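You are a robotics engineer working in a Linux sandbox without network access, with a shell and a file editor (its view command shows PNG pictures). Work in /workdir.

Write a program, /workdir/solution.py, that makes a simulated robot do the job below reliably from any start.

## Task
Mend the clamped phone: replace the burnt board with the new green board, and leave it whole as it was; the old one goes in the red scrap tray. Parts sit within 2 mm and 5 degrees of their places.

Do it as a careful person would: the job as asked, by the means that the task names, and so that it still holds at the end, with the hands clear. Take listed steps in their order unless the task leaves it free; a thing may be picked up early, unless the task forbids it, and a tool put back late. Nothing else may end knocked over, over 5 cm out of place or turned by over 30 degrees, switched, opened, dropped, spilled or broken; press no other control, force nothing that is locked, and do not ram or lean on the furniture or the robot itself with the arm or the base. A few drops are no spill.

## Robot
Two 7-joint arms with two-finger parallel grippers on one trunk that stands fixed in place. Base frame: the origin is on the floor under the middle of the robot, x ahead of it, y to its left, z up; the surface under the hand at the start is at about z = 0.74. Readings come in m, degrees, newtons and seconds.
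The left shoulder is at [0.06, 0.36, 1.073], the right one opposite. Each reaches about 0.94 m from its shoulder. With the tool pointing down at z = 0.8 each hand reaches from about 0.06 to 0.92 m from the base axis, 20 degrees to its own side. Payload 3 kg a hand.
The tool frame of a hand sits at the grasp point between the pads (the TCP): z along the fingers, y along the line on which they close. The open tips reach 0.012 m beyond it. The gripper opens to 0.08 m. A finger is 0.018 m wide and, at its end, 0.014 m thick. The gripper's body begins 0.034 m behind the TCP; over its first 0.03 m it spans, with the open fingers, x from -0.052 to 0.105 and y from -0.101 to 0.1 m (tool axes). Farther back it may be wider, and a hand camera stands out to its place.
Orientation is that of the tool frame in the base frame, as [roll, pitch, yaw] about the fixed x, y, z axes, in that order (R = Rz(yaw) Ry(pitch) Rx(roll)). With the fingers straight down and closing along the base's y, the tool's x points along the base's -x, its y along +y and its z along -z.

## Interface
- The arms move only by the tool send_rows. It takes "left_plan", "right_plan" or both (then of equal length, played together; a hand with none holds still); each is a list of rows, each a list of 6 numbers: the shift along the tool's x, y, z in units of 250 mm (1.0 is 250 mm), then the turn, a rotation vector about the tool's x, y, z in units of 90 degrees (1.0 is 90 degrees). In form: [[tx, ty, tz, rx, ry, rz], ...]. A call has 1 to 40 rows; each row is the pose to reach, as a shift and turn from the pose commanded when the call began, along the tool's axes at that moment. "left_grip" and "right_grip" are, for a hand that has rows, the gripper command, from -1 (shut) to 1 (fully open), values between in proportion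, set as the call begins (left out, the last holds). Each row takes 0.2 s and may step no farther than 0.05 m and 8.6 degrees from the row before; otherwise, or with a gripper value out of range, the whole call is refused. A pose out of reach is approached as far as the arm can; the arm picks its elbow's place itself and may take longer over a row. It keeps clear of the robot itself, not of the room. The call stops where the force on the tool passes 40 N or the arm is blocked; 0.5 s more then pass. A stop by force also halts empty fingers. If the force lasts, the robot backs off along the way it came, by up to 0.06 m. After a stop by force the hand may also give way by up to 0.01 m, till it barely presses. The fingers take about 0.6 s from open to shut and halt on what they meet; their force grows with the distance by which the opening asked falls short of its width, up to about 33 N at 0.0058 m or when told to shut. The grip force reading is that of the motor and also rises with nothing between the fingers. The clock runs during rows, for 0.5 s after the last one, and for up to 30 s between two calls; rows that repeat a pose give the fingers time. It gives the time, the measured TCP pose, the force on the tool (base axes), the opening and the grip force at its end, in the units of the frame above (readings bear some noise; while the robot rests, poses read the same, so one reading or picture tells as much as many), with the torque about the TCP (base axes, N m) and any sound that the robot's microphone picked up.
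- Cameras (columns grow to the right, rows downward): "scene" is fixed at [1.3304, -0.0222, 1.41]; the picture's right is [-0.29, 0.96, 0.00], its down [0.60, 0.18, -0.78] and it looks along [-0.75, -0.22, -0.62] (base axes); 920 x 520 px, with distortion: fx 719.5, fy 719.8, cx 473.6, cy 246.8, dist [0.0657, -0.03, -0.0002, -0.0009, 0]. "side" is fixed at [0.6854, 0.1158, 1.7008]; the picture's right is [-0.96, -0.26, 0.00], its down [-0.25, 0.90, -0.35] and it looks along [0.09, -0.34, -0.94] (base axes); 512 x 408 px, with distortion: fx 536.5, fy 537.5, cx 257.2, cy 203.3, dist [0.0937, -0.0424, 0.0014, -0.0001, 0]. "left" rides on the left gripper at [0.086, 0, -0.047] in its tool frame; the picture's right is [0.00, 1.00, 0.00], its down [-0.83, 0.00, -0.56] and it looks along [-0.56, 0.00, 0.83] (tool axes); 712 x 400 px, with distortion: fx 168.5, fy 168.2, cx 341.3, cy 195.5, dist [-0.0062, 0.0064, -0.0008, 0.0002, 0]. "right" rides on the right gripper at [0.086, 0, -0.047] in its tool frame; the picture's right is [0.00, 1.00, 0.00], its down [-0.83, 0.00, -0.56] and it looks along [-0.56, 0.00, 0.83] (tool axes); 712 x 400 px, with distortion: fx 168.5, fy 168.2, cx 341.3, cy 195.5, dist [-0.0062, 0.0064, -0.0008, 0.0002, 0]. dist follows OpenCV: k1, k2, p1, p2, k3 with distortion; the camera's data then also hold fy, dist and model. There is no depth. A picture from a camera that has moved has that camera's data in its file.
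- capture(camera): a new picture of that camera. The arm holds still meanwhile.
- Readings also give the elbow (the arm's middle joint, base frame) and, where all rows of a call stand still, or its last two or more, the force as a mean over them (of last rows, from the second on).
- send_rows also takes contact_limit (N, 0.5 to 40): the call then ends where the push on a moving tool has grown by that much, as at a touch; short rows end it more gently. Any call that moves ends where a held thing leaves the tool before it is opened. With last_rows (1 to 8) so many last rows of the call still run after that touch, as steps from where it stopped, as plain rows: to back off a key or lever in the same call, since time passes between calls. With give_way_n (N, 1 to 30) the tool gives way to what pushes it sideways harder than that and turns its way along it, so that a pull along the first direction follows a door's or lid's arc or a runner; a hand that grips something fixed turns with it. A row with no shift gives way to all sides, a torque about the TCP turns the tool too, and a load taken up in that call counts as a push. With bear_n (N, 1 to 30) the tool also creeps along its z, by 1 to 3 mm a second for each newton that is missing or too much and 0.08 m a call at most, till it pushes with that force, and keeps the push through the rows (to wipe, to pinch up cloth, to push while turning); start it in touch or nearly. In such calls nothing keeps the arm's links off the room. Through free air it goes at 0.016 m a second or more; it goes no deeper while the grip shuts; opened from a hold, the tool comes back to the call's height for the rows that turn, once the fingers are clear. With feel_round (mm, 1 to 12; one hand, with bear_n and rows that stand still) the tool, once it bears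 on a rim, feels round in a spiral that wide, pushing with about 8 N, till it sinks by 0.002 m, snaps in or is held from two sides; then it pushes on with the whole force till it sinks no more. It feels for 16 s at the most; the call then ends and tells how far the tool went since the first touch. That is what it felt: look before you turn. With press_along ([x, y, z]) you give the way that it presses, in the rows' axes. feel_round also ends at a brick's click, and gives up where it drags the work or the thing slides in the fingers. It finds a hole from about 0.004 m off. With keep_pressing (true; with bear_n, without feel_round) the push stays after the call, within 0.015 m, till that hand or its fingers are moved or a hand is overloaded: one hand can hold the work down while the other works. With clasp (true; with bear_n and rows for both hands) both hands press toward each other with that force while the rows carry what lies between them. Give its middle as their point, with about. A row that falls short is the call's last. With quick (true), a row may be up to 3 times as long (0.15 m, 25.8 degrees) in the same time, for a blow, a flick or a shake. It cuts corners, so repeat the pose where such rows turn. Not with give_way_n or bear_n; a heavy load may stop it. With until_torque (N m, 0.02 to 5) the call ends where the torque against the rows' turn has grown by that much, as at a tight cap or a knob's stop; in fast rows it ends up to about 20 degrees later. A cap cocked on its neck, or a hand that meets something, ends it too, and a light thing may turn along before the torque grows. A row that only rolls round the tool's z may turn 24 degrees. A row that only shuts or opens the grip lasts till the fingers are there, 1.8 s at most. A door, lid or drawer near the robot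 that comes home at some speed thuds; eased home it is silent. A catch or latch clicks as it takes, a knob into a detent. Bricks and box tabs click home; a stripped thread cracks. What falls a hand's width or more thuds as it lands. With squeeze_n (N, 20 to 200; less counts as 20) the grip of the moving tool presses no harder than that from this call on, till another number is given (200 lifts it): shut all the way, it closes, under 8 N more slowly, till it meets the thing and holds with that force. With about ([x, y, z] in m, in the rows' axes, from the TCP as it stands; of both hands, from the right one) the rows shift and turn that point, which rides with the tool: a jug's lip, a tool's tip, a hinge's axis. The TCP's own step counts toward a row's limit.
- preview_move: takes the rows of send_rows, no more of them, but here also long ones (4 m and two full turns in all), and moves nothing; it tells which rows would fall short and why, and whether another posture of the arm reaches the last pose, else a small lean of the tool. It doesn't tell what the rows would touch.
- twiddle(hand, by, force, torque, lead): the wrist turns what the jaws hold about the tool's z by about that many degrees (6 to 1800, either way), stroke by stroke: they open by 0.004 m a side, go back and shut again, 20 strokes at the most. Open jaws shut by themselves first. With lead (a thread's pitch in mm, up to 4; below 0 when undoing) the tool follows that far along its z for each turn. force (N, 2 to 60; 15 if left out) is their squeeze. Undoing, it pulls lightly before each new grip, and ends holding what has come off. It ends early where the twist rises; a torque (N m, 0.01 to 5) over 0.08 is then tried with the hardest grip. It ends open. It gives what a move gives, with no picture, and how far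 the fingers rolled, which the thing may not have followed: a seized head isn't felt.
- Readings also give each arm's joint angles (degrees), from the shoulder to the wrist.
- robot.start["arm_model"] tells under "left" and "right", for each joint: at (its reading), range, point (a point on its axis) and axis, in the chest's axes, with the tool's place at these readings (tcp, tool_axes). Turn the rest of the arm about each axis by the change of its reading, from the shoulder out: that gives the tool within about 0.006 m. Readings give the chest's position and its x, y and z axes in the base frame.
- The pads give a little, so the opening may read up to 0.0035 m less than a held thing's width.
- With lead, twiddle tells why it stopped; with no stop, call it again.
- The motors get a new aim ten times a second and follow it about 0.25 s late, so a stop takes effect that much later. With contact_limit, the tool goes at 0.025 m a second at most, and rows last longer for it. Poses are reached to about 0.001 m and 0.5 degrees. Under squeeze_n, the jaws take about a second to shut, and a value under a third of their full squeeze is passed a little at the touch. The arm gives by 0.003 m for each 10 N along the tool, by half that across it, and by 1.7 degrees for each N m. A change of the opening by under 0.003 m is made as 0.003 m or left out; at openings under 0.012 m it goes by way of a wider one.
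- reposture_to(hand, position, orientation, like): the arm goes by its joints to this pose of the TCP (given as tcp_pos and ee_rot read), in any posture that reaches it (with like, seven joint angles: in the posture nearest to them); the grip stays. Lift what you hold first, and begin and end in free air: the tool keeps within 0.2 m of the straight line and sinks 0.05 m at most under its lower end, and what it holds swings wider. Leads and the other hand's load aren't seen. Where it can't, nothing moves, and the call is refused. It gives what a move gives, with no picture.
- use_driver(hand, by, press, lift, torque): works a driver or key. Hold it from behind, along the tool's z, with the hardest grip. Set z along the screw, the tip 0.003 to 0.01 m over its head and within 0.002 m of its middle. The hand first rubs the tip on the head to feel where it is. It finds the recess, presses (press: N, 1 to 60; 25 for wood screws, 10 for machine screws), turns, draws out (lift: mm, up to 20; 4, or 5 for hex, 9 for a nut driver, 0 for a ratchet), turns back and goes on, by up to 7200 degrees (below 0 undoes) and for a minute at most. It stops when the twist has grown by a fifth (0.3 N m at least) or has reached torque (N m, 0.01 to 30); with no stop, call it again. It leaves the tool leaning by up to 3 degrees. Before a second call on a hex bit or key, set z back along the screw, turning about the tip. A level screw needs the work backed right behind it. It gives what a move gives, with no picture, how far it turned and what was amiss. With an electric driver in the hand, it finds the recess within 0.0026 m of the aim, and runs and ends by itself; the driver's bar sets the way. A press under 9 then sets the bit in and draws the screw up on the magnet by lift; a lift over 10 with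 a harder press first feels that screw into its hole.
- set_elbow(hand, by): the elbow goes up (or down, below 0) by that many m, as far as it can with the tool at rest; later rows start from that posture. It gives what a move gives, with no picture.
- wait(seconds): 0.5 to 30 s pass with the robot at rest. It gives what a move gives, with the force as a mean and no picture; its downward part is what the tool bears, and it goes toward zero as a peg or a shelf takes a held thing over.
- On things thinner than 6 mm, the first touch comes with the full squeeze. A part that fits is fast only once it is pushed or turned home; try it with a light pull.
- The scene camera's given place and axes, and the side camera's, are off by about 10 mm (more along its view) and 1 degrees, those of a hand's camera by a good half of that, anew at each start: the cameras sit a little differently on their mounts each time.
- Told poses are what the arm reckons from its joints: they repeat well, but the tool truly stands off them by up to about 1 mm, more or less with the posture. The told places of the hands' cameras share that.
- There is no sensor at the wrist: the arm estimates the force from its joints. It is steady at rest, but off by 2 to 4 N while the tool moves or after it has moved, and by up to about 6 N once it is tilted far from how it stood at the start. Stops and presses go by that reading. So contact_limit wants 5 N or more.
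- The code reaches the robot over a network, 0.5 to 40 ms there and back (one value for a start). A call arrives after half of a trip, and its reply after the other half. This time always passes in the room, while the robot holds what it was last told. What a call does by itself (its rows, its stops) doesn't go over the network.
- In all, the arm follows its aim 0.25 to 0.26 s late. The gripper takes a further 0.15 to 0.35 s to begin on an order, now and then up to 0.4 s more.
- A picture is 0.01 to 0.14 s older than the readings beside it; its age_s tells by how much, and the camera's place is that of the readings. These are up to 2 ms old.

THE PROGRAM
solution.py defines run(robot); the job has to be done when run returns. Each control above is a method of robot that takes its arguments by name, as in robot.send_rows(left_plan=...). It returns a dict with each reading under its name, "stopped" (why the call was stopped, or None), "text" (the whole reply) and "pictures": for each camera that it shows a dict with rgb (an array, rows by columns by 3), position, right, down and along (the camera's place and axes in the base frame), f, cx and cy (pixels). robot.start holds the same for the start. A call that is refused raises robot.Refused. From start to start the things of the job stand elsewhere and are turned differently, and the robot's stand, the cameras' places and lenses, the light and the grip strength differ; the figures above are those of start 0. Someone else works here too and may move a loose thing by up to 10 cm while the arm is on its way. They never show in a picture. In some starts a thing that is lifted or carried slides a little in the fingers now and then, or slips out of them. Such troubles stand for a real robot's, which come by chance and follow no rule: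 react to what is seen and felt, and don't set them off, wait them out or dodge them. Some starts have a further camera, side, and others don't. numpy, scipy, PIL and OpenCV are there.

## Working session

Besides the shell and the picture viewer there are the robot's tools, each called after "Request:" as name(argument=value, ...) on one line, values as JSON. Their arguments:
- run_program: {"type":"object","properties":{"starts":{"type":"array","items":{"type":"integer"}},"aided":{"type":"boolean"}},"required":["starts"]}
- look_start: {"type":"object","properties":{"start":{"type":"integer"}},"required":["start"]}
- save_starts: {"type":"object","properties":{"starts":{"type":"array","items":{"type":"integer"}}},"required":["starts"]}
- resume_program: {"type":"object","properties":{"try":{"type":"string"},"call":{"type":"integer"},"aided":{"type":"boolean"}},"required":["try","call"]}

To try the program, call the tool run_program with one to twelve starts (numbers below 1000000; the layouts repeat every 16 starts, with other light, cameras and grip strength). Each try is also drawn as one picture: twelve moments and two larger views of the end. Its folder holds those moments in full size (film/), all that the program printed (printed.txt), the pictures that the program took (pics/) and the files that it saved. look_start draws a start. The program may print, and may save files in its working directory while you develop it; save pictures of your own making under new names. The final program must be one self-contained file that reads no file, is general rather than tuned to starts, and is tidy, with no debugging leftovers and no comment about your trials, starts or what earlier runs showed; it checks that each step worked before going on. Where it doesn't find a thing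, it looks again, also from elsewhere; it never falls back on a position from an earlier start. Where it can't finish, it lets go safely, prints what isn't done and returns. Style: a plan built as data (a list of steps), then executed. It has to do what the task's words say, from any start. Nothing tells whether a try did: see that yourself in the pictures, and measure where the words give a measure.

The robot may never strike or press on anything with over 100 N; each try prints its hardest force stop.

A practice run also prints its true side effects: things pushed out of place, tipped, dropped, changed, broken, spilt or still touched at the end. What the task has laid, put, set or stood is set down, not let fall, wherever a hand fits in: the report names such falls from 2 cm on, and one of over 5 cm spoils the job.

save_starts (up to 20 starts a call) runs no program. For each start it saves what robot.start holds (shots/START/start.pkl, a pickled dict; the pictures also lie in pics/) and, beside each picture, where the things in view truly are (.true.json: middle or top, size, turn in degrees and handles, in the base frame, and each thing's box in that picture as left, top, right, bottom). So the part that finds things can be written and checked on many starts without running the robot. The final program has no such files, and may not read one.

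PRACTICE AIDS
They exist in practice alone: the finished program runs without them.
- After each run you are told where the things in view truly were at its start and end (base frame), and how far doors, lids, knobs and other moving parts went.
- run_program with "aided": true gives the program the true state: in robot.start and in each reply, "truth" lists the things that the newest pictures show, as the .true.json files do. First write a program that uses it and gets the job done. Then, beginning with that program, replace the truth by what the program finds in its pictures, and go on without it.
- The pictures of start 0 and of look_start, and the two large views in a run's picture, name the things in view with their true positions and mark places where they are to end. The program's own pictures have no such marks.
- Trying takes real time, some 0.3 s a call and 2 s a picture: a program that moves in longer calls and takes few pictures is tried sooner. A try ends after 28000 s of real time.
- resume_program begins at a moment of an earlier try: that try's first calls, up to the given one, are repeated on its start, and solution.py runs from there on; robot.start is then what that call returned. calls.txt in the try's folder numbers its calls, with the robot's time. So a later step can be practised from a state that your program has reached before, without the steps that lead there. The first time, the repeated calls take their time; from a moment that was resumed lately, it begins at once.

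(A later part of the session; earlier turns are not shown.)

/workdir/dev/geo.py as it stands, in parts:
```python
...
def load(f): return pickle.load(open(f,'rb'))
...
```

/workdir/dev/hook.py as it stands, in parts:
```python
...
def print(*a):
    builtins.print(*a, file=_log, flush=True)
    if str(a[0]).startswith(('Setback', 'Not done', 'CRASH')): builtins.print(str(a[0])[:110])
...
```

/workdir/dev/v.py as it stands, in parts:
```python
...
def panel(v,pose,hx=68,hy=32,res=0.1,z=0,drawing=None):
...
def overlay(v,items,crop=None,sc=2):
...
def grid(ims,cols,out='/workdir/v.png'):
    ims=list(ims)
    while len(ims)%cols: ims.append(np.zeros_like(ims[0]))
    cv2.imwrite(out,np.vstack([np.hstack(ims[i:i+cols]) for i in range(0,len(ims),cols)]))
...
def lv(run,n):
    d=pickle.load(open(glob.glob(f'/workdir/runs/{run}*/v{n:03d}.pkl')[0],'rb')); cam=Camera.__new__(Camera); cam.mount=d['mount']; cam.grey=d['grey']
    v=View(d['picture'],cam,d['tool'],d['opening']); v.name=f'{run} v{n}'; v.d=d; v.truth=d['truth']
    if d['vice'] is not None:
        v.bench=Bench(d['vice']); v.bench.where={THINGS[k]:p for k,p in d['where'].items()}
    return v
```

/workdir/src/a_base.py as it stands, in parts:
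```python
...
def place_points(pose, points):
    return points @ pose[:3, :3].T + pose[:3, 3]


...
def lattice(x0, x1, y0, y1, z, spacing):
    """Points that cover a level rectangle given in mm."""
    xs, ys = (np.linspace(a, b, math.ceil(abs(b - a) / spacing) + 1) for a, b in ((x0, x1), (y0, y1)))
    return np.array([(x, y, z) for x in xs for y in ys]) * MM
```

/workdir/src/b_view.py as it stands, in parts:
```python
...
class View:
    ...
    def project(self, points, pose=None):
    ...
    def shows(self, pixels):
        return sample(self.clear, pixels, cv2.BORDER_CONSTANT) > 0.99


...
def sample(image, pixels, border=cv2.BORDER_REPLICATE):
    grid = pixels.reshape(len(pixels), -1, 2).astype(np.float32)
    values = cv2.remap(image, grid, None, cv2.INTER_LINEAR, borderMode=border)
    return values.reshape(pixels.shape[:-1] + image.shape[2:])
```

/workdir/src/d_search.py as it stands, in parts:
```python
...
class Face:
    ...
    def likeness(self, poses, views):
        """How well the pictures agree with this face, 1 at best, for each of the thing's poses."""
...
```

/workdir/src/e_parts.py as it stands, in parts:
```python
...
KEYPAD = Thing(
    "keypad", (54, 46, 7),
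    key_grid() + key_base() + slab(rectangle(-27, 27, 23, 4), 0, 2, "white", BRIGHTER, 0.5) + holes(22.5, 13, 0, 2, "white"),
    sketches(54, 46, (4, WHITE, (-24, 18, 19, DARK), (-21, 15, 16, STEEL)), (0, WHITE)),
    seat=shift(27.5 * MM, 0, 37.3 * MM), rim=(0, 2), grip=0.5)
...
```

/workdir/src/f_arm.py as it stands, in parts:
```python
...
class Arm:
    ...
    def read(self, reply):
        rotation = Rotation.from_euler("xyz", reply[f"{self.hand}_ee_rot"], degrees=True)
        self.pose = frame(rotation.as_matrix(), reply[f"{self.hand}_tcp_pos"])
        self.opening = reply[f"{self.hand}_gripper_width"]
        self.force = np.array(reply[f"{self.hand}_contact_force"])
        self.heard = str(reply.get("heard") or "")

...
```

```bash
cd /workdir && python - <<'E'
import json,glob
d=json.load(open(glob.glob('/workdir/shots/0/pics/*scene*.true.json')[0]))
for t in d['things']: print({k:v for k,v in t.items() if k not in('box',)})
E
cat > t.py <<'E'
exec(open('/workdir/dev/v.py').read())
ims=[]
for run,ns in (('015_start2',(14,15,18,37)),('016_start16',(14,15,18,37)),('015_start7',(14,15,18,37))):
    for n in ns:
        v=lv(run,n); b=v.bench; p=b.where[KEYPAD]
        im=panel(v,p,34,30,0.2,z=5); 
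        cv2.putText(im,f'{KEYPAD.likeness(p,[v]):.2f}',(20,40),0,.7,(0,0,255),2); ims.append(im)
grid(ims,4)
E
python t.py
```

```text
{'name': 'new green board', 'centre': [0.714, -0.203, 0.758], 'size': [0.044, 0.11, 0.003], 'yaw': 180.0, 'tilt': 0, 'foot_top_z': [0.756, 0.759]}
{'name': 'small screen', 'centre': [0.836, -0.231, 0.787], 'size': [0.046, 0.053, 0.004], 'yaw': -180.0, 'tilt': 0, 'foot_top_z': [0.785, 0.789]}
{'name': 'keypad', 'centre': [0.836, -0.176, 0.789], 'size': [0.046, 0.054, 0.007], 'yaw': 180.0, 'tilt': 0, 'foot_top_z': [0.785, 0.792]}
{'name': 'rear shell', 'centre': [0.836, -0.203, 0.781], 'size': [0.052, 0.12, 0.015], 'yaw': -180.0, 'tilt': 0, 'foot_top_z': [0.774, 0.789]}
{'name': 'front cover', 'centre': [0.836, -0.203, 0.785], 'size': [0.052, 0.12, 0.013], 'yaw': -180.0, 'tilt': 0, 'foot_top_z': [0.778, 0.791]}
{'name': 'scrap', 'top': [0.631, -0.203, 0.752], 'size': [0.07, 0.144], 'yaw': 180.0}
{'name': 'red scrap tray', 'centre': [0.631, -0.203, 0.757], 'size': [0.076, 0.15, 0.018], 'yaw': 180.0, 'tilt': 0, 'foot_top_z': [0.748, 0.766]}
{'name': 'repair leaflet', 'centre': [0.825, -0.48, 0.873], 'size': [0.42, 0.193, 0.265], 'yaw': -179.0, 'tilt': 0, 'foot_top_z': [0.74, 1.005]}Traceback (most recent call last):
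  File "/workdir/t.py", line 5, in <module>
    v=lv(run,n); b=v.bench; p=b.where[KEYPAD]
                              ~~~~~~~^^^^^^^^
KeyError: Thing(name='keypad', size=(54, 46, 7), drawing=Edges(point=array([[-0.01, -0.01,  0.01],
       [-0.01, -0.01,  0.01],
       [-0.01, -0.01,  0.01],
       ...,
       [ 0.02,  0.01,  0.  ],
       [ 0.02,  0.01,  0.  ],
       [ 0.02,  0.01,  0.  ]], shape=(578, 3)), out=array([[ 1.  ,  0.  ,  0.  ],
       [ 1.  ,  0.  ,  0.  ],
       [ 1.  ,  0.  ,  0.  ],
       ...,
       [-0.71, -0.71,  0.  ],
       [-0.  , -1.  ,  0.  ],
       [ 0.71, -0.71,  0.  ]], shape=(578, 3)), face=array([[ 0.,  0.,  1.],
       [ 0.,  0.,  1.],
       [ 0.,  0.,  1.],
       ...,
       [-0., -0., -1.],
       [-0., -0., -1.],
       [-0., -0., -1.]], shape=(578, 3)), channel=array(['light', 'light', 'light', 'light', 'light', 'light', 'light', 'light', 'light', 'light', 'light', 'light', 'light', 'light', 'light',
       'light', 'light', 'light', 'light', 'light', 'light', 'light', 'light', 'light', 'light', 'light', 'light', 'light', 'light', 'light',
       'light', 'light', 'light', 'light', 'light', 'light', 'light', 'light', 'light', 'light', 'light', 'light', 'light', 'light', 'light',
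       'light', 'light', 'light', 'light', 'light', 'light', 'light', 'light', 'light', 'light', 'light', 'light', 'light', 'light', 'light',
       'light', 'light', 'light', 'light', 'light', 'light', 'light', 'light', 'light', 'light', 'light', 'light', 'light', 'light', 'light',
       'light', 'light', 'light', 'light', 'light', 'light', 'light', 'light', 'light', 'light', 'light', 'light', 'light', 'light', 'light',
       'light', 'light', 'light', 'light', 'light', 'light', 'light', 'light', 'light', 'light', 'light', 'light', 'light', 'light', 'light',
       'light', 'light', 'light', 'light', 'light', 'light', 'light', 'light', 'light', 'light', 'light', 'light', 'light', 'light', 'light',
       'light', 'light', 'light', 'light', 'light', 'light', 'light', 'light', 'light', 'light', 'light', 'light', 'light', 'light', 'light',
       'light', 'light', 'light', 'light', 'light', 'light', 'light', 'light', 'light', 'light', 'light', 'light', 'light', 'light', 'light',
       'light', 'light', 'light', 'light', 'light', 'light', 'light', 'light', 'light', 'light', 'light', 'light', 'light', 'light', 'light',
       'light', 'light', 'light', 'light', 'light', 'light', 'light', 'light', 'light', 'light', 'light', 'light', 'light', 'light', 'light',
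       'light', 'light', 'light', 'light', 'light', 'light', 'light', 'light', 'light', 'light', 'light', 'light', 'light', 'light', 'light',
       'light', 'light', 'light', 'light', 'light', 'light', 'light', 'light', 'light', 'light', 'light', 'light', 'light', 'light', 'light',
       'white', 'white', 'white', 'white', 'white', 'white', 'white', 'white', 'white', 'white', 'white', 'white', 'white', 'white', 'white',
       'white', 'white', 'white', 'white', 'white', 'white', 'white', 'white', 'white', 'white', 'white', 'white', 'white', 'white', 'white',
       'white', 'white', 'white', 'white', 'white', 'white', 'white', 'white', 'white', 'white', 'white', 'white', 'white', 'white', 'white',
       'white', 'white', 'white', 'white', 'white', 'white', 'white', 'white', 'white', 'white', 'white', 'white', 'white', 'white', 'white',
       'white', 'white', 'white', 'white', 'white', 'white', 'white', 'white', 'white', 'white', 'white', 'white', 'white', 'white', 'white',
       'white', 'white', 'white', 'white', 'white', 'white', 'white', 'white', 'white', 'white', 'white', 'white', 'white', 'white', 'white',
       'white', 'white', 'white', 'white', 'white', 'white', 'white', 'white', 'white', 'white', 'white', 'white', 'white', 'white', 'white',
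       'white', 'white', 'white', 'white', 'white', 'white', 'white', 'white', 'white', 'white', 'white', 'white', 'white', 'white', 'white',
       'white', 'white', 'white', 'white', 'white', 'white', 'white', 'white', 'white', 'white', 'white', 'white', 'white', 'white', 'white',
       'white', 'white', 'white', 'white', 'white', 'white', 'white', 'white', 'white', 'white', 'white', 'white', 'white', 'white', 'white',
       'white', 'white', 'white', 'white', 'white', 'white', 'white', 'white', 'white', 'white', 'white', 'white', 'white', 'white', 'white',
       'white', 'white', 'white', 'white', 'white', 'white', 'white', 'white', 'white', 'white', 'white', 'white', 'white', 'white', 'white',
       'white', 'white', 'white', 'white', 'white', 'white', 'white', 'white', 'white', 'white', 'white', 'white', 'white', 'white', 'white',
       'white', 'white', 'white', 'white', 'white', 'white', 'white', 'white', 'white', 'white', 'white', 'white', 'white', 'white', 'white',
       'white', 'white', 'white', 'white', 'white', 'white', 'white', 'white', 'white', 'white', 'white', 'white', 'white', 'white', 'white',
       'white', 'white', 'white', 'white', 'white', 'white', 'white', 'white', 'white', 'white', 'white', 'white', 'white', 'white', 'white',
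       'white', 'white', 'white', 'white', 'white', 'white', 'white', 'white', 'white', 'white', 'white', 'white', 'white', 'white', 'white',
       'white', 'white', 'white', 'white', 'white', 'white', 'white', 'white', 'white', 'white', 'white', 'white', 'white', 'white', 'white',
       'white', 'white', 'white', 'white', 'white', 'white', 'white', 'white', 'white', 'white', 'white', 'white', 'white', 'white', 'white',
       'white', 'white', 'white', 'white', 'white', 'white', 'white', 'white', 'white', 'white', 'white', 'white', 'white', 'white', 'white',
       'white', 'white', 'white', 'white', 'white', 'white', 'white', 'white', 'white', 'white', 'white', 'white', 'white', 'white', 'white',
       'white', 'white', 'white', 'white', 'white', 'white', 'white', 'white', 'white', 'white', 'white', 'white', 'white', 'white', 'white',
       'white', 'white', 'white', 'white', 'white', 'white', 'white', 'white', 'white', 'white', 'white', 'white', 'white', 'white', 'white',
       'white', 'white', 'white', 'white', 'white', 'white', 'white', 'white', 'white', 'white', 'white', 'white', 'white', 'white', 'white',
       'white', 'white', 'white', 'white', 'white', 'white', 'white', 'white'], dtype='<U5'), look=array([2, 2, 2, 2, 2, 2, 2, 2, 2, 2, 2, 2, 2, 2, 2, 2, 2, 2, 2, 2, 2, 2, 2, 2, 2, 2, 2, 2, 2, 2, 2, 2, 2, 2, 2, 2, 2, 2, 2, 2, 2, 2, 2, 2, 2, 2, 2,
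       2, 2, 2, 2, 2, 2, 2, 2, 2, 2, 2, 2, 2, 2, 2, 2, 2, 2, 2, 2, 2, 2, 2, 2, 2, 2, 2, 2, 2, 2, 2, 1, 1, 1, 1, 1, 1, 1, 1, 1, 1, 1, 1, 1, 1, 1, 1,
       1, 1, 1, 1, 1, 1, 1, 1, 1, 1, 1, 1, 1, 1, 1, 1, 1, 1, 1, 1, 1, 1, 1, 1, 1, 1, 1, 1, 1, 1, 1, 1, 1, 1, 1, 1, 1, 1, 1, 1, 1, 1, 1, 1, 1, 1, 1,
       1, 1, 1, 1, 1, 1, 1, 1, 1, 1, 1, 1, 1, 1, 1, 1, 1, 1, 1, 1, 1, 1, 1, 1, 1, 1, 1, 1, 1, 1, 1, 1, 1, 1, 1, 1, 1, 1, 1, 1, 1, 1, 1, 1, 1, 1, 1,
       1, 1, 1, 1, 1, 1, 1, 1, 1, 1, 1, 1, 1, 1, 1, 1, 1, 1, 1, 1, 1, 1, 0, 0, 0, 0, 0, 0, 0, 0, 0, 0, 0, 0, 0, 0, 0, 0, 0, 0, 0, 0, 0, 0, 0, 0, 0,
       0, 0, 0, 0, 0, 0, 0, 0, 0, 0, 0, 0, 0, 0, 0, 0, 0, 0, 0, 0, 0, 0, 0, 0, 0, 0, 0, 0, 0, 0, 0, 0, 0, 0, 0, 0, 0, 0, 0, 0, 0, 0, 0, 0, 0, 0, 0,
       0, 0, 0, 0, 0, 0, 0, 0, 0, 0, 0, 0, 0, 0, 0, 0, 0, 0, 0, 0, 0, 0, 0, 0, 0, 0, 0, 0, 0, 0, 0, 0, 0, 0, 0, 0, 0, 0, 0, 0, 0, 0, 0, 0, 0, 0, 0,
       0, 0, 0, 0, 0, 0, 0, 0, 0, 0, 0, 0, 0, 0, 0, 0, 0, 0, 0, 0, 0, 0, 0, 0, 0, 0, 0, 0, 0, 0, 0, 0, 0, 0, 0, 0, 0, 0, 0, 0, 0, 0, 0, 0, 0, 0, 0,
       0, 0, 0, 0, 0, 0, 0, 0, 0, 0, 0, 0, 0, 0, 0, 0, 0, 0, 0, 0, 0, 0, 0, 0, 0, 0, 0, 0, 0, 0, 0, 0, 0, 0, 0, 0, 0, 0, 0, 0, 0, 0, 0, 0, 0, 0, 0,
       0, 0, 0, 0, 0, 0, 0, 0, 0, 0, 0, 0, 0, 0, 0, 0, 0, 0, 0, 0, 0, 0, 0, 0, 0, 0, 0, 0, 0, 0, 0, 0, 0, 0, 0, 0, 0, 0, 0, 0, 0, 0, 0, 0, 0, 0, 0,
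       0, 0, 0, 0, 0, 0, 0, 0, 0, 0, 0, 0, 0, 0, 0, 0, 0, 0, 0, 0, 0, 0, 0, 0, 0, 0, 0, 0, 0, 0, 0, 0, 0, 0, 0, 0, 0, 0, 0, 0, 0, 0, 0, 0, 0, 0, 0,
       0, 0, 0, 0, 0, 0, 0, 0, 0, 0, 0, 0, 0, 0, 0, 0, 0, 0, 0, 0, 0, 0, 0, 0, 0, 0, 0, 0, 0, 1, 1, 1, 1, 1, 1, 1, 1, 1, 1, 1, 1, 1, 1, 1, 1, 1, 1,
       1, 1, 1, 1, 1, 1, 1, 1, 1, 1, 1, 1, 1, 1]), when=array([0, 0, 0, 0, 0, 0, 0, 0, 0, 0, 0, 0, 0, 0, 0, 0, 0, 0, 0, 0, 0, 0, 0, 0, 0, 0, 0, 0, 0, 0, 0, 0, 0, 0, 0, 0, 0, 0, 0, 0, 0, 0, 0, 0, 0, 0, 0,
       0, 0, 0, 0, 0, 0, 0, 0, 0, 0, 0, 0, 0, 0, 0, 0, 0, 0, 0, 0, 0, 0, 0, 0, 0, 0, 0, 0, 0, 0, 0, 1, 1, 1, 1, 1, 1, 1, 1, 1, 1, 1, 1, 1, 1, 1, 1,
       1, 1, 1, 1, 1, 1, 1, 1, 1, 1, 1, 1, 1, 1, 1, 1, 1, 1, 1, 1, 1, 1, 1, 1, 1, 1, 1, 1, 1, 1, 1, 1, 1, 1, 1, 1, 1, 1, 1, 1, 1, 1, 1, 1, 1, 1, 1,
       1, 1, 1, 2, 2, 2, 2, 2, 2, 2, 2, 2, 2, 2, 2, 2, 2, 2, 2, 2, 2, 2, 2, 2, 2, 2, 2, 2, 2, 2, 2, 2, 2, 2, 2, 2, 2, 2, 2, 2, 2, 2, 2, 2, 2, 2, 2,
       2, 2, 2, 2, 2, 2, 2, 2, 2, 2, 2, 2, 2, 2, 2, 2, 2, 2, 2, 2, 2, 2, 1, 1, 1, 1, 1, 1, 1, 1, 1, 1, 1, 1, 1, 1, 1, 1, 1, 1, 1, 1, 1, 1, 1, 1, 1,
       1, 1, 1, 1, 1, 1, 1, 1, 1, 1, 1, 1, 1, 1, 1, 1, 1, 1, 1, 1, 1, 1, 1, 1, 1, 1, 1, 1, 1, 1, 1, 1, 1, 1, 1, 1, 1, 1, 1, 1, 1, 1, 1, 1, 1, 1, 1,
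       1, 1, 1, 1, 1, 1, 1, 1, 1, 1, 1, 1, 2, 2, 2, 2, 2, 2, 2, 2, 2, 2, 2, 2, 2, 2, 2, 2, 2, 2, 2, 2, 2, 2, 2, 2, 2, 2, 2, 2, 2, 2, 2, 2, 2, 2, 2,
       2, 2, 2, 2, 2, 2, 2, 2, 2, 2, 2, 2, 2, 2, 2, 2, 2, 2, 2, 2, 2, 2, 2, 2, 2, 2, 2, 2, 2, 2, 2, 2, 2, 2, 2, 2, 2, 2, 2, 2, 2, 2, 2, 2, 2, 2, 2,
       2, 2, 1, 1, 1, 1, 1, 1, 1, 1, 1, 1, 1, 1, 1, 1, 1, 1, 1, 1, 1, 1, 1, 1, 1, 1, 1, 1, 1, 1, 1, 1, 1, 1, 1, 1, 1, 1, 1, 1, 1, 1, 1, 1, 1, 1, 1,
       1, 1, 1, 1, 1, 1, 1, 1, 1, 1, 1, 1, 1, 1, 1, 1, 1, 1, 1, 1, 1, 1, 1, 1, 1, 1, 1, 1, 1, 1, 1, 1, 1, 1, 1, 1, 1, 1, 1, 2, 2, 2, 2, 2, 2, 2, 2,
       2, 2, 2, 2, 2, 2, 2, 2, 2, 2, 2, 2, 2, 2, 2, 2, 2, 2, 2, 2, 2, 2, 2, 2, 2, 2, 2, 2, 2, 2, 2, 2, 2, 2, 2, 2, 2, 2, 2, 2, 2, 2, 2, 2, 2, 2, 2,
       2, 2, 2, 2, 2, 2, 2, 2, 2, 2, 2, 2, 2, 2, 2, 2, 2, 2, 2, 2, 2, 2, 2, 2, 2, 2, 2, 2, 2, 0, 0, 0, 0, 0, 0, 0, 0, 0, 0, 0, 0, 0, 0, 0, 0, 0, 0,
       0, 0, 0, 0, 0, 0, 0, 0, 0, 0, 0, 0, 0, 0]), weight=array([1. , 1. , 1. , 1. , 1. , 1. , 1. , 1. , 1. , 1. , 1. , 1. , 1. , 1. , 1. , 1. , 1. , 1. , 1. , 1. , 1. , 1. , 1. , 1. , 1. , 1. , 1. , 1. ,
       1. , 1. , 1. , 1. , 1. , 1. , 1. , 1. , 1. , 1. , 1. , 1. , 1. , 1. , 1. , 1. , 1. , 1. , 1. , 1. , 1. , 1. , 1. , 1. , 1. , 1. , 1. , 1. ,
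       1. , 1. , 1. , 1. , 1. , 1. , 1. , 1. , 1. , 1. , 1. , 1. , 1. , 1. , 1. , 1. , 1. , 1. , 1. , 1. , 1. , 1. , 0.5, 0.5, 0.5, 0.5, 0.5, 0.5,
       0.5, 0.5, 0.5, 0.5, 0.5, 0.5, 0.5, 0.5, 0.5, 0.5, 0.5, 0.5, 0.5, 0.5, 0.5, 0.5, 0.5, 0.5, 0.5, 0.5, 0.5, 0.5, 0.5, 0.5, 0.5, 0.5, 0.5, 0.5,
       0.5, 0.5, 0.5, 0.5, 0.5, 0.5, 0.5, 0.5, 0.5, 0.5, 0.5, 0.5, 0.5, 0.5, 0.5, 0.5, 0.5, 0.5, 0.5, 0.5, 0.5, 0.5, 0.5, 0.5, 0.5, 0.5, 0.5, 0.5,
       0.5, 0.5, 0.5, 0.5, 0.5, 0.5, 0.5, 0.5, 0.5, 0.5, 0.5, 0.5, 0.5, 0.5, 0.5, 0.5, 0.5, 0.5, 0.5, 0.5, 0.5, 0.5, 0.5, 0.5, 0.5, 0.5, 0.5, 0.5,
       0.5, 0.5, 0.5, 0.5, 0.5, 0.5, 0.5, 0.5, 0.5, 0.5, 0.5, 0.5, 0.5, 0.5, 0.5, 0.5, 0.5, 0.5, 0.5, 0.5, 0.5, 0.5, 0.5, 0.5, 0.5, 0.5, 0.5, 0.5,
       0.5, 0.5, 0.5, 0.5, 0.5, 0.5, 0.5, 0.5, 0.5, 0.5, 0.5, 0.5, 0.5, 0.5, 0.5, 0.5, 0.5, 0.5, 0.5, 0.5, 0.5, 0.5, 0.5, 0.5, 0.5, 0.5, 0.5, 0.5,
       0.5, 0.5, 0.5, 0.5, 0.5, 0.5, 0.5, 0.5, 0.5, 0.5, 0.5, 0.5, 0.5, 0.5, 0.5, 0.5, 0.5, 0.5, 0.5, 0.5, 0.5, 0.5, 0.5, 0.5, 0.5, 0.5, 0.5, 0.5,
       0.5, 0.5, 0.5, 0.5, 0.5, 0.5, 0.5, 0.5, 0.5, 0.5, 0.5, 0.5, 0.5, 0.5, 0.5, 0.5, 0.5, 0.5, 0.5, 0.5, 0.5, 0.5, 0.5, 0.5, 0.5, 0.5, 0.5, 0.5,
       0.5, 0.5, 0.5, 0.5, 0.5, 0.5, 0.5, 0.5, 0.5, 0.5, 0.5, 0.5, 0.5, 0.5, 0.5, 0.5, 0.5, 0.5, 0.5, 0.5, 0.5, 0.5, 0.5, 0.5, 0.5, 0.5, 0.5, 0.5,
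       0.5, 0.5, 0.5, 0.5, 0.5, 0.5, 0.5, 0.5, 0.5, 0.5, 0.5, 0.5, 0.5, 0.5, 0.5, 0.5, 0.5, 0.5, 0.5, 0.5, 0.5, 0.5, 0.5, 0.5, 0.5, 0.5, 0.5, 0.5,
       0.5, 0.5, 0.5, 0.5, 0.5, 0.5, 0.5, 0.5, 0.5, 0.5, 0.5, 0.5, 0.5, 0.5, 0.5, 0.5, 0.5, 0.5, 0.5, 0.5, 0.5, 0.5, 0.5, 0.5, 0.5, 0.5, 0.5, 0.5,
       0.5, 0.5, 0.5, 0.5, 0.5, 0.5, 0.5, 0.5, 0.5, 0.5, 0.5, 0.5, 0.5, 0.5, 0.5, 0.5, 0.5, 0.5, 0.5, 0.5, 0.5, 0.5, 0.5, 0.5, 0.5, 0.5, 0.5, 0.5,
       0.5, 0.5, 0.5, 0.5, 0.5, 0.5, 0.5, 0.5, 0.5, 0.5, 0.5, 0.5, 0.5, 0.5, 0.5, 0.5, 0.5, 0.5, 0.5, 0.5, 0.5, 0.5, 0.5, 0.5, 0.5, 0.5, 0.5, 0.5,
       0.5, 0.5, 0.5, 0.5, 0.5, 0.5, 0.5, 0.5, 0.5, 0.5, 0.5, 0.5, 0.5, 0.5, 0.5, 0.5, 0.5, 0.5, 0.5, 0.5, 0.5, 0.5, 0.5, 0.5, 0.5, 0.5, 0.5, 0.5,
       0.5, 0.5, 0.5, 0.5, 0.5, 0.5, 0.5, 0.5, 0.5, 0.5, 0.5, 0.5, 0.5, 0.5, 0.5, 0.5, 0.5, 0.5, 0.5, 0.5, 0.5, 0.5, 0.5, 0.5, 0.5, 0.5, 0.5, 0.5,
       0.5, 0.5, 0.5, 0.5, 0.5, 0.5, 0.5, 0.5, 0.5, 0.5, 0.5, 0.5, 0.5, 0.5, 0.5, 0.5, 0.5, 0.5, 0.5, 0.5, 0.5, 0.5, 0.5, 0.5, 0.5, 0.5, 0.5, 0.5,
       0.5, 0.5, 0.5, 0.5, 0.5, 0.5, 0.5, 0.5, 0.5, 0.5, 0.5, 0.5, 0.5, 0.5, 0.5, 0.5, 0.5, 0.5, 0.5, 0.5, 0.5, 0.5, 0.5, 0.5, 0.5, 0.5, 0.5, 0.5,
       0.5, 0.5, 0.5, 0.5, 0.5, 0.5, 0.5, 0.5, 0.5, 0.5, 0.5, 0.5, 0.5, 0.5, 0.5, 0.5, 0.5, 0.5, 0.5, 0.5, 0.5, 0.5, 0.5, 0.5, 0.5, 0.5, 0.5, 0.5,
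       0.5, 0.5, 0.5, 0.5, 0.5, 0.5, 0.5, 0.5, 0.5, 0.5, 0.5, 0.5, 0.5, 0.5, 0.5, 0.5, 0.5, 0.5])), faces=[Face(pose=array([[1., 0., 0., 0.],
       [0., 1., 0., 0.],
       [0., 0., 1., 0.],
       [0., 0., 0., 1.]]), patches=[(-31.0, 31.0, 27.0, (0.62, 0.78, 0.8)), (-27.0, 27.0, 23.0, (1.45, 1.45, 1.45)), (-24, 18, 19, (0.45, 0.45, 0.47)), (-21, 15, 16, (1.1, 1.1, 1.1))]), Face(pose=array([[ 1.,  0.,  0.,  0.],
       [ 0., -1., -0.,  0.],
       [ 0.,  0., -1.,  0.],
       [ 0.,  0.,  0.,  1.]]), patches=[(-31.0, 31.0, 27.0, (0.62, 0.78, 0.8)), (-27.0, 27.0, 23.0, (1.45, 1.45, 1.45))])], seat=array([[1.  , 0.  , 0.  , 0.03],
       [0.  , 1.  , 0.  , 0.  ],
       [0.  , 0.  , 1.  , 0.04],
       [0.  , 0.  , 0.  , 1.  ]]), rim=(0, 2), grip=0.5)
```

View /workdir/v.png

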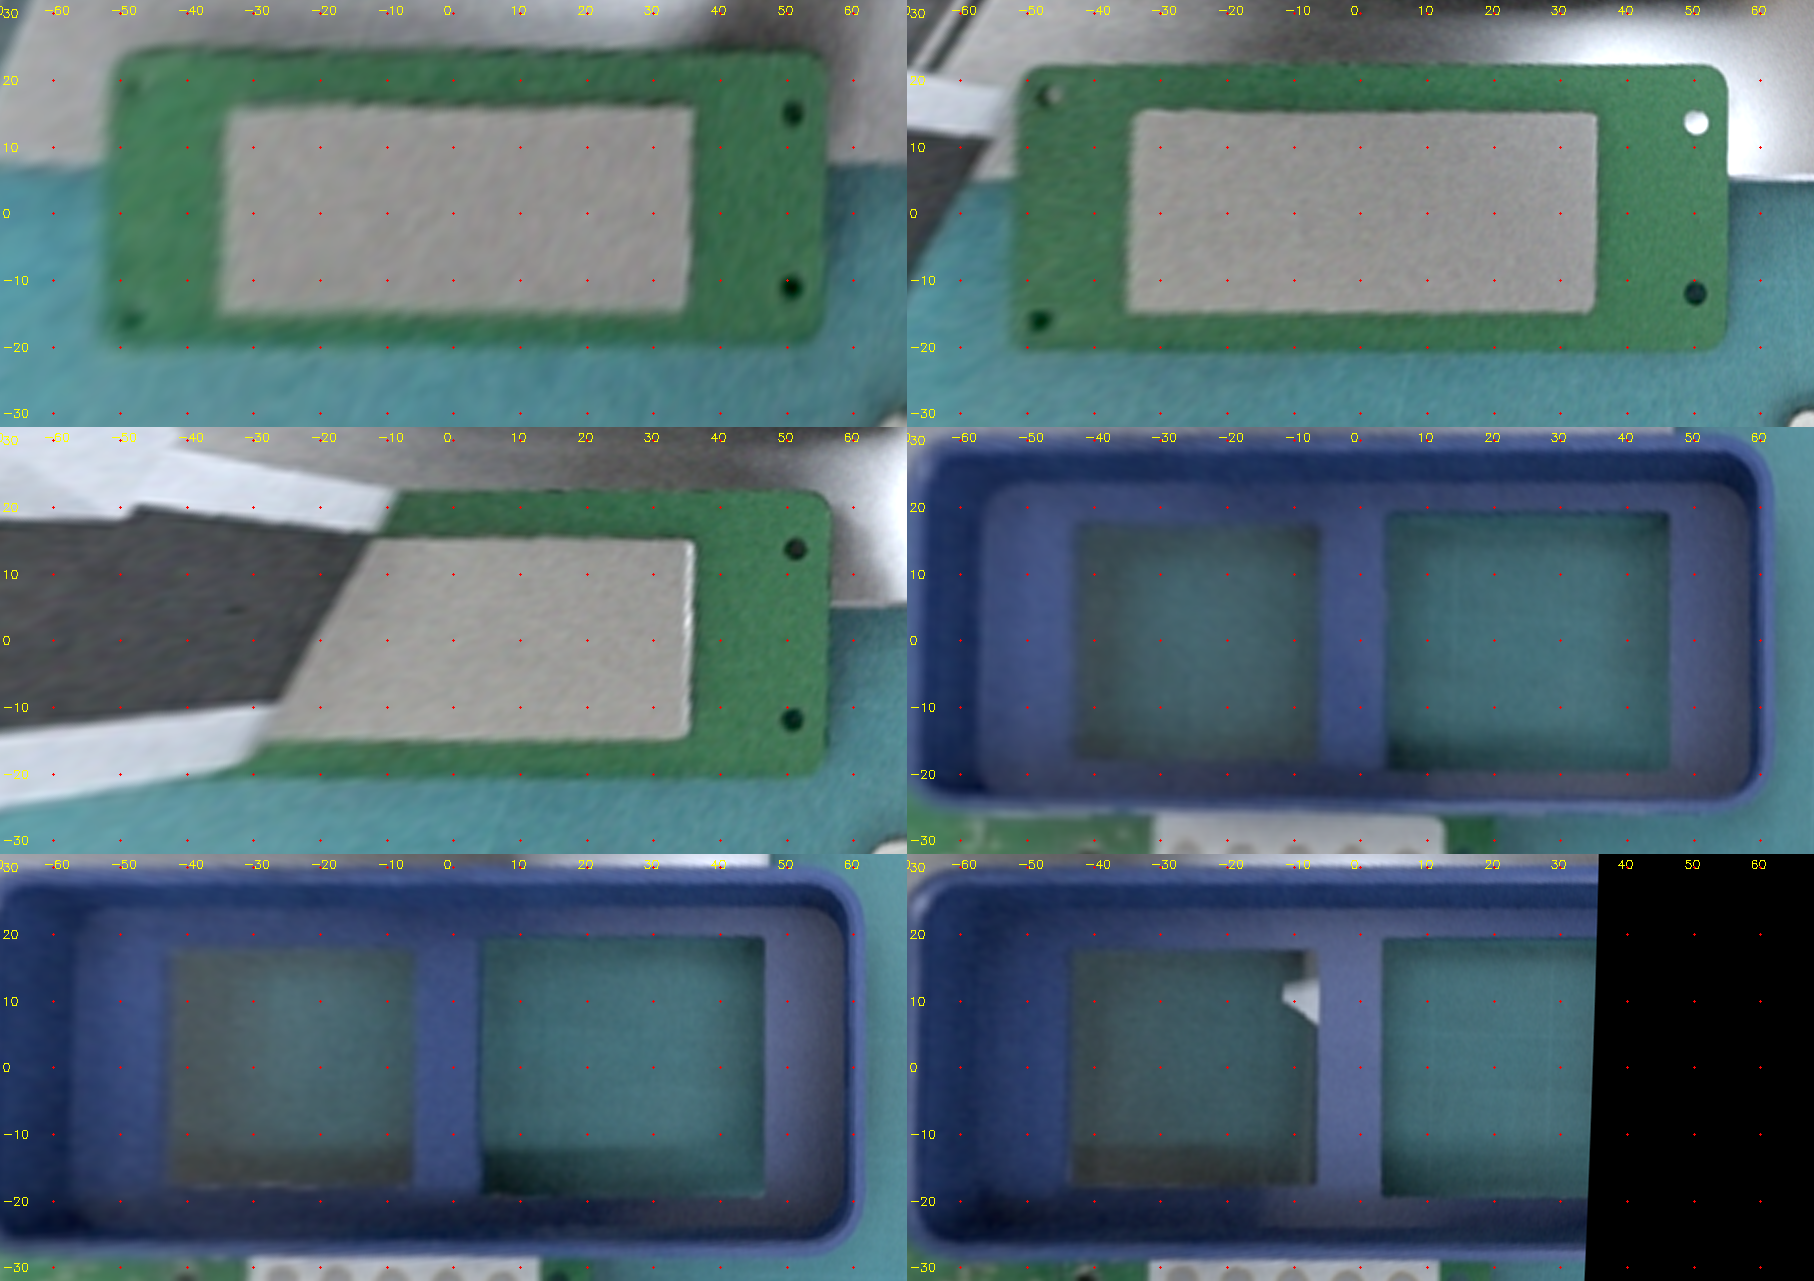

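```bash
cd /workdir && echo "Thing.__repr__=lambda s:s.name" >> dev/v.py && cat > t.py <<'E'
exec(open('/workdir/dev/v.py').read())
ims=[]
for run in ('015_start2','016_start16','015_start7'):
    got=0
    for n in (14,15,18,19,23,36,37):
        v=lv(run,n); b=v.bench; p=b.where.get(KEYPAD)
        if p is None or got==4 or not v.shows(v.project(p[None,:3,3]))[0]: continue
        got+=1
        im=panel(v,p,34,30,0.25,z=5); 
        cv2.putText(im,f'{KEYPAD.likeness(p,[v]):.2f}',(20,40),0,.7,(0,0,255),2); ims.append(im)
        f=lambda x0,x1,y0,y1:sample(v.rgb,v.project(place_points(p,lattice(x0,x1,y0,y1,5,1)))).mean(axis=0)
        if got<3: print(f(-19,13,-14,14),f(20,24,-8,8),f(-15,15,20.5,21.5))
grid(ims,4)
E
python t.py 2>&1 | tail -8 | cut -c1-200
```

```text
[1.03 1.04 1.09] [1.01 1.02 1.01] [0.94 0.95 0.94]
[1.03 1.05 1.11] [0.65 0.95 1.01] [0.58 0.92 0.98]
[1.03 1.05 1.11] [1.16 1.19 1.2 ] [1.01 1.03 1.05]
[0.86 0.87 0.91] [0.92 0.93 0.92] [0.83 0.85 0.83]
[0.87 0.88 0.93] [0.52 0.65 0.68] [0.39 0.67 0.72]
```

View /workdir/v.png

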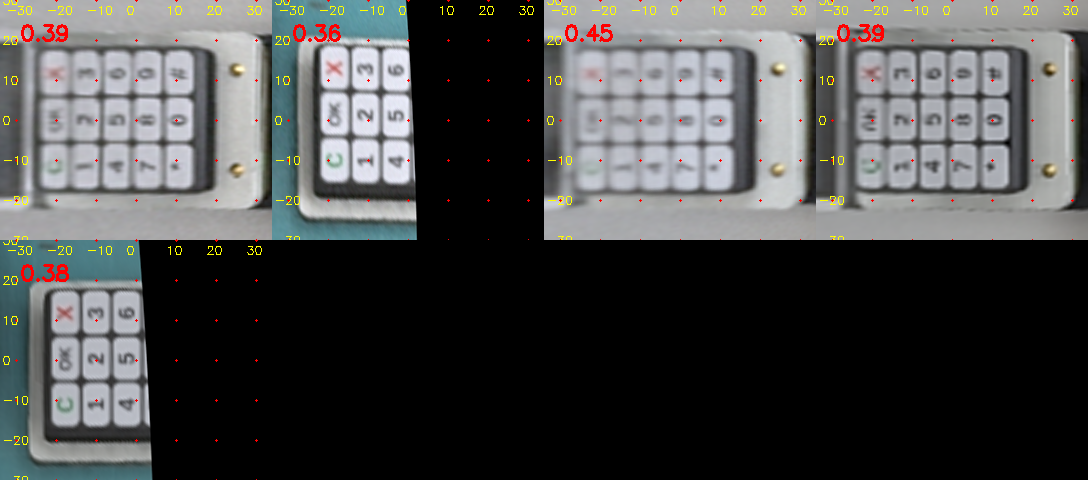

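```bash
cd /workdir && cat > t.py <<'E'
exec(open('/workdir/dev/v.py').read())
ims=[]
for run,n in (('018_start0',18),('018_start0',25),('018_start0',32),('018_start1',18),('018_start1',25),('016_start27',15),('015_start11',26),('015_start6',31)):
    v=lv(run,n); ims.append(overlay(v,[],(130,0,580,330),1))
grid(ims,4)
E
python t.py 2>&1 | tail -8 | cut -c1-200; grep -h -E "SAMPLE|DROP" runs/018_start[01]/log.txt
```

```text
DROP front cover d 0.082 inward False
SAMPLE front cover 11 TRUE [0.774, -0.127, 0.76] foot [0.748, 0.772] h77 t11
DROP keypad d 0.003 inward False
SAMPLE keypad 18 TRUE [0.806, -0.156, 0.78] foot [0.758, 0.801] h77 t61
DROP screen d 0.04 inward False
SAMPLE screen 25 TRUE [0.763, -0.198, 0.764] foot [0.747, 0.781] h-81 t154
DROP burnt board d 0.08 inward False
SAMPLE burnt board 32 TRUE [0.724, -0.213, 0.761] foot [0.759, 0.762] h130 t0
DROP front cover d 0.026 inward False
SAMPLE front cover 11 TRUE [0.759, -0.168, 0.765] foot [0.758, 0.772] h-92 t179
DROP keypad d 0.007 inward False
SAMPLE keypad 18 TRUE [0.82, -0.165, 0.791] foot [0.785, 0.797] h92 t5
DROP screen d 0.046 inward True
SAMPLE screen 25 TRUE [0.816, -0.205, 0.792] foot [0.785, 0.798] h91 t9
```

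View /workdir/v.png

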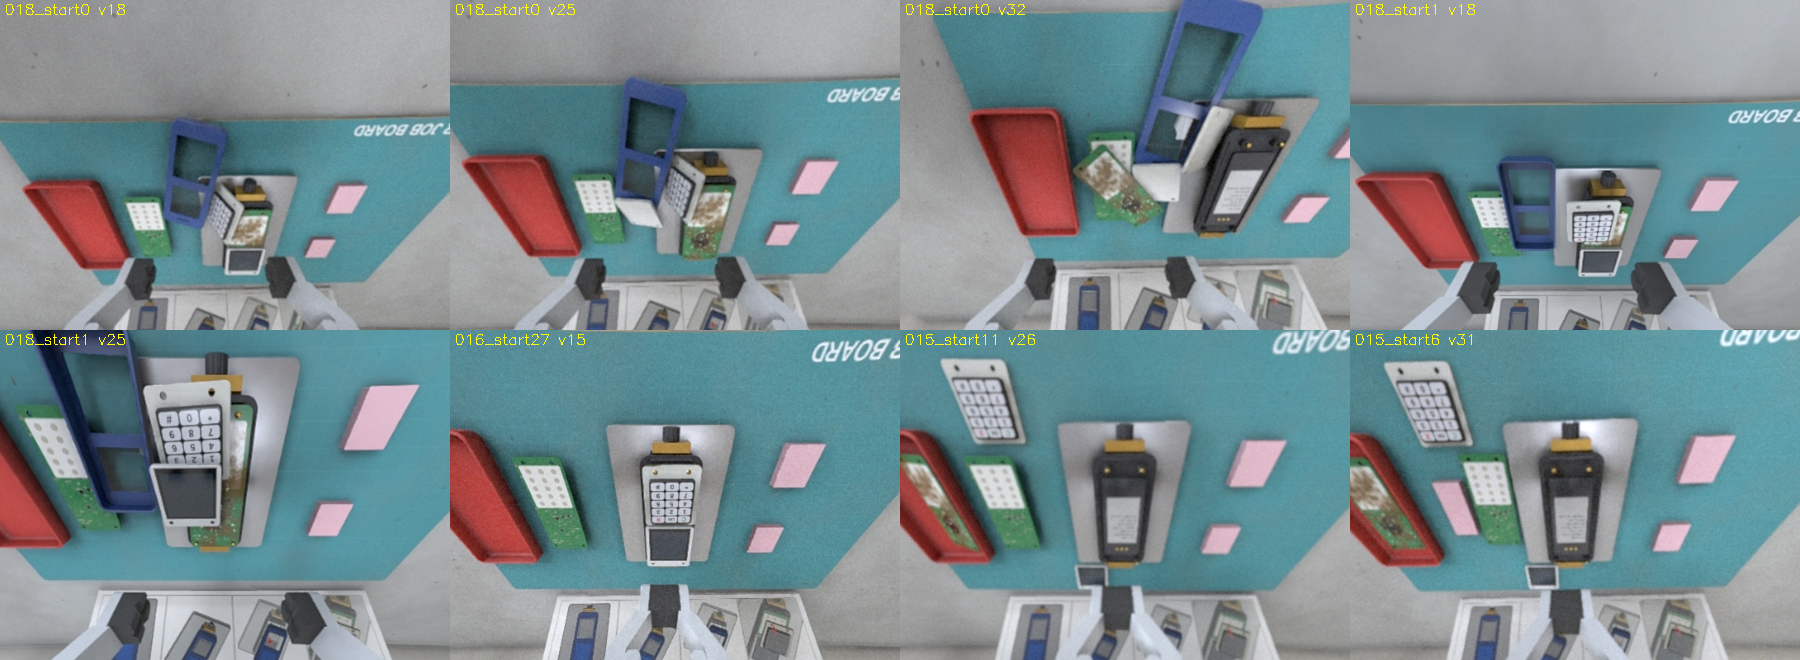

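```bash
cd /workdir && cat dev/e12.py | head -40; cut -c1-170 runs/022_start3/log.txt | head -30; python - <<'E'
import pickle
s=pickle.load(open('/workdir/shots/0/start.pkl','rb'))
print([ (j['at'],j['range']) for j in s['arm_model']['right']['joints']] if 'joints' in s['arm_model']['right'] else s['arm_model']['right'])
print([k for k in s])
E
grep -h -o -E "(a|an|the) [a-z ]*(pop|snap|thud|click)[a-z ]*" runs/01[56]*/log.txt | sort | uniq -c
```

```text
def run(robot):
    arm = Arm(robot, 'right'); D = lambda z, x=0, y=0: level((0.836 + x * MM, -0.203 + y * MM, 0.793 + z * MM), 90) @ OVER
    arm.move(level((0.70, -0.203, 0.92), 90) @ OVER); arm.move(D(32), opening=0.066)
    out = open('log.txt', 'w')
    def go(p, tag, **k):
        arm.push(p, **k); s = f'{tag}:{f0 - arm.force[2]:.0f}/{(arm.pose[2, 3] - z0) * 1000:.1f}{arm.heard}'; tr.append(s); print(s, arm.force, file=out, flush=True)
        return 'pop' in arm.heard
    for rep in range(3):
        arm.move(D(8)); arm.push(D(0)); arm.grip(0); tr = ['g' + arm.heard]
        f0, z0 = arm.force[2], arm.pose[2, 3]
        def attempt():
            for k in range(1, 16):
                if go(D(0.7 * k), ''): return 'straight'
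                if arm.pose[2, 3] - z0 > 0.0015: break
            k = 0.7 * k - 3
            for name, moves in (('wait', [D(k)] * 2), ('pitch', [D(k) @ turn('y', a) for a in (1.5, -1.5, 3, -3, 0)]), ('roll', [D(k) @ turn('x', a) for a in (1.5, -1.5, 3, -3, 0)]),
                                ('yaw', [D(k) @ turn('z', a) for a in (1.5, -1.5, 0)])):
                for p in moves:
                    if go(p, name[0]): return name
            for h in (12, 20):
                go(D(0), 'b')
                if go(D(h), 'j', pace=0.05): return 'jerk'
        how = attempt()
        print(how, ' '.join(tr[-16:] if how != 'straight' else tr[-4:]))
        if how: go(D(8), 'up')
        go(D(0), 'down', pace=0.002); arm.push(at_height(arm.aim, arm.pose[2, 3])); arm.grip(0.066); arm.move(D(25)); arm.grip(0.038)
        top = D(10.5, 0, -4)
        arm.move(raised(top, 0.005)); rest = arm.force; arm.push(raised(top, -0.002))
        while how and 'snap' not in arm.heard and arm.force[2] - rest[2] < 32 and 'snap' not in tr[-1]: arm.push(raised(arm.aim, -0.002))
        print('  press', tr[-2:], round(arm.force[2] - rest[2]), arm.heard)
        arm.push(D(25), pace=0.008); arm.move(D(25), opening=0.066)
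:2/0.1 [-0.2  1.2 -1.2]
:3/0.1 [-0.7  1.1 -2. ]
:6/0.1 [-0.2  1.2 -4.6]
:0/2.4pop [-0.7  0.3  0.7]
up:1/7.7 [-0.4 -0.2 -0.2]
down:-2/1.3 [0.7 0.  3.3]
:2/0.1 [ 0.3  0.3 -0.8]
:5/0.1 [ 0.4  0.3 -3.7]
:8/0.2 [ 0.5  0.5 -6.6]
:9/0.2 [ 0.   0.4 -7.3]
:11/0.2 [ 0.5  0.6 -9.8]
:14/0.4 [ -0.4   0.1 -12.6]
:14/0.8 [ -0.3   0.1 -12.7]
:14/1.4 [ -0.3   0.1 -12.6]
:18/2.6 [ -0.3  -0.3 -16.1]
w:14/0.4 [ -0.4   0.1 -12.6]
w:14/0.4 [ -0.2   0.1 -12.4]
p:-0/3.2pop [ 0.5 -0.3  2. ]
up:1/8.4 [ 0.4 -1.1  0.7]
down:-2/1.5 [0.9 0.  3.5]
:2/0.1 [ 0.4 -0.9 -1.2]
:5/0.1 [ 0.2 -0.9 -4.1]
:6/0.1 [-0.5 -1.  -4.8]
:9/0.1 [-0.5 -0.8 -7.4]
:11/0.2 [ -0.8  -0.8 -10.1]
:12/0.3 [ -0.7  -0.8 -10.5]
:14/0.6 [ -0.4  -1.4 -12.4]
:14/0.8 [ -0.5  -1.4 -12.6]
:16/2.2 [  0.4  -0.2 -15.1]
w:13/0.6 [ -2.8  -0.1 -11.6]
{'at': [-3.65, -20.13, 0.68, 149.5, 0.29, 50.65, -3.15], 'range': [[-164.0, 164.0], [-99.0, 99.0], [-164.0, 164.0], [6.0, 174.0], [-164.0, 164.0], [-33.0, 179.0], [-209.0, 119.0]], 'point': [[0.06, -0.36, 0.0], [0.06, -0.36, 0.0], [-0.0485, -0.3531, 0.2967], [0.0288, -0.357, 0.3251], [0.3775, -0.3761, 0.1453], [0.3775, -0.3761, 0.1453], [0.4653, -0.381, 0.0383]], 'axis': [[0.0, 0.0, 1.0], [0.0637, 0.998, 0.0], [-0.3435, 0.0219, 0.9389], [0.0525, 0.9986, -0.0041], [0.7719, -0.0432, -0.6343], [0.0558, 0.9984, -0.0001], [-0.0002, -0.0001, -1.0]], 'slides': [False, False, False, False, False, False, False], 'tcp': [0.4653, -0.381, -0.0617], 'tool_axes': [[-1.0, 0.0008, 0.0002], [0.0008, 1.0, -0.0001], [-0.0002, -0.0001, -1.0]]}
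['stopped', 'text', 'time', 'left_tcp_pos', 'left_ee_rot', 'left_contact_force', 'left_torque', 'left_gripper_width', 'left_finger_force', 'left_joint angles', 'left_elbow', 'right_tcp_pos', 'right_ee_rot', 'right_contact_force', 'right_torque', 'right_gripper_width', 'right_finger_force', 'right_joint angles', 'right_elbow', 'chest position', 'chest axes', 'pictures', 'arm_model']
```

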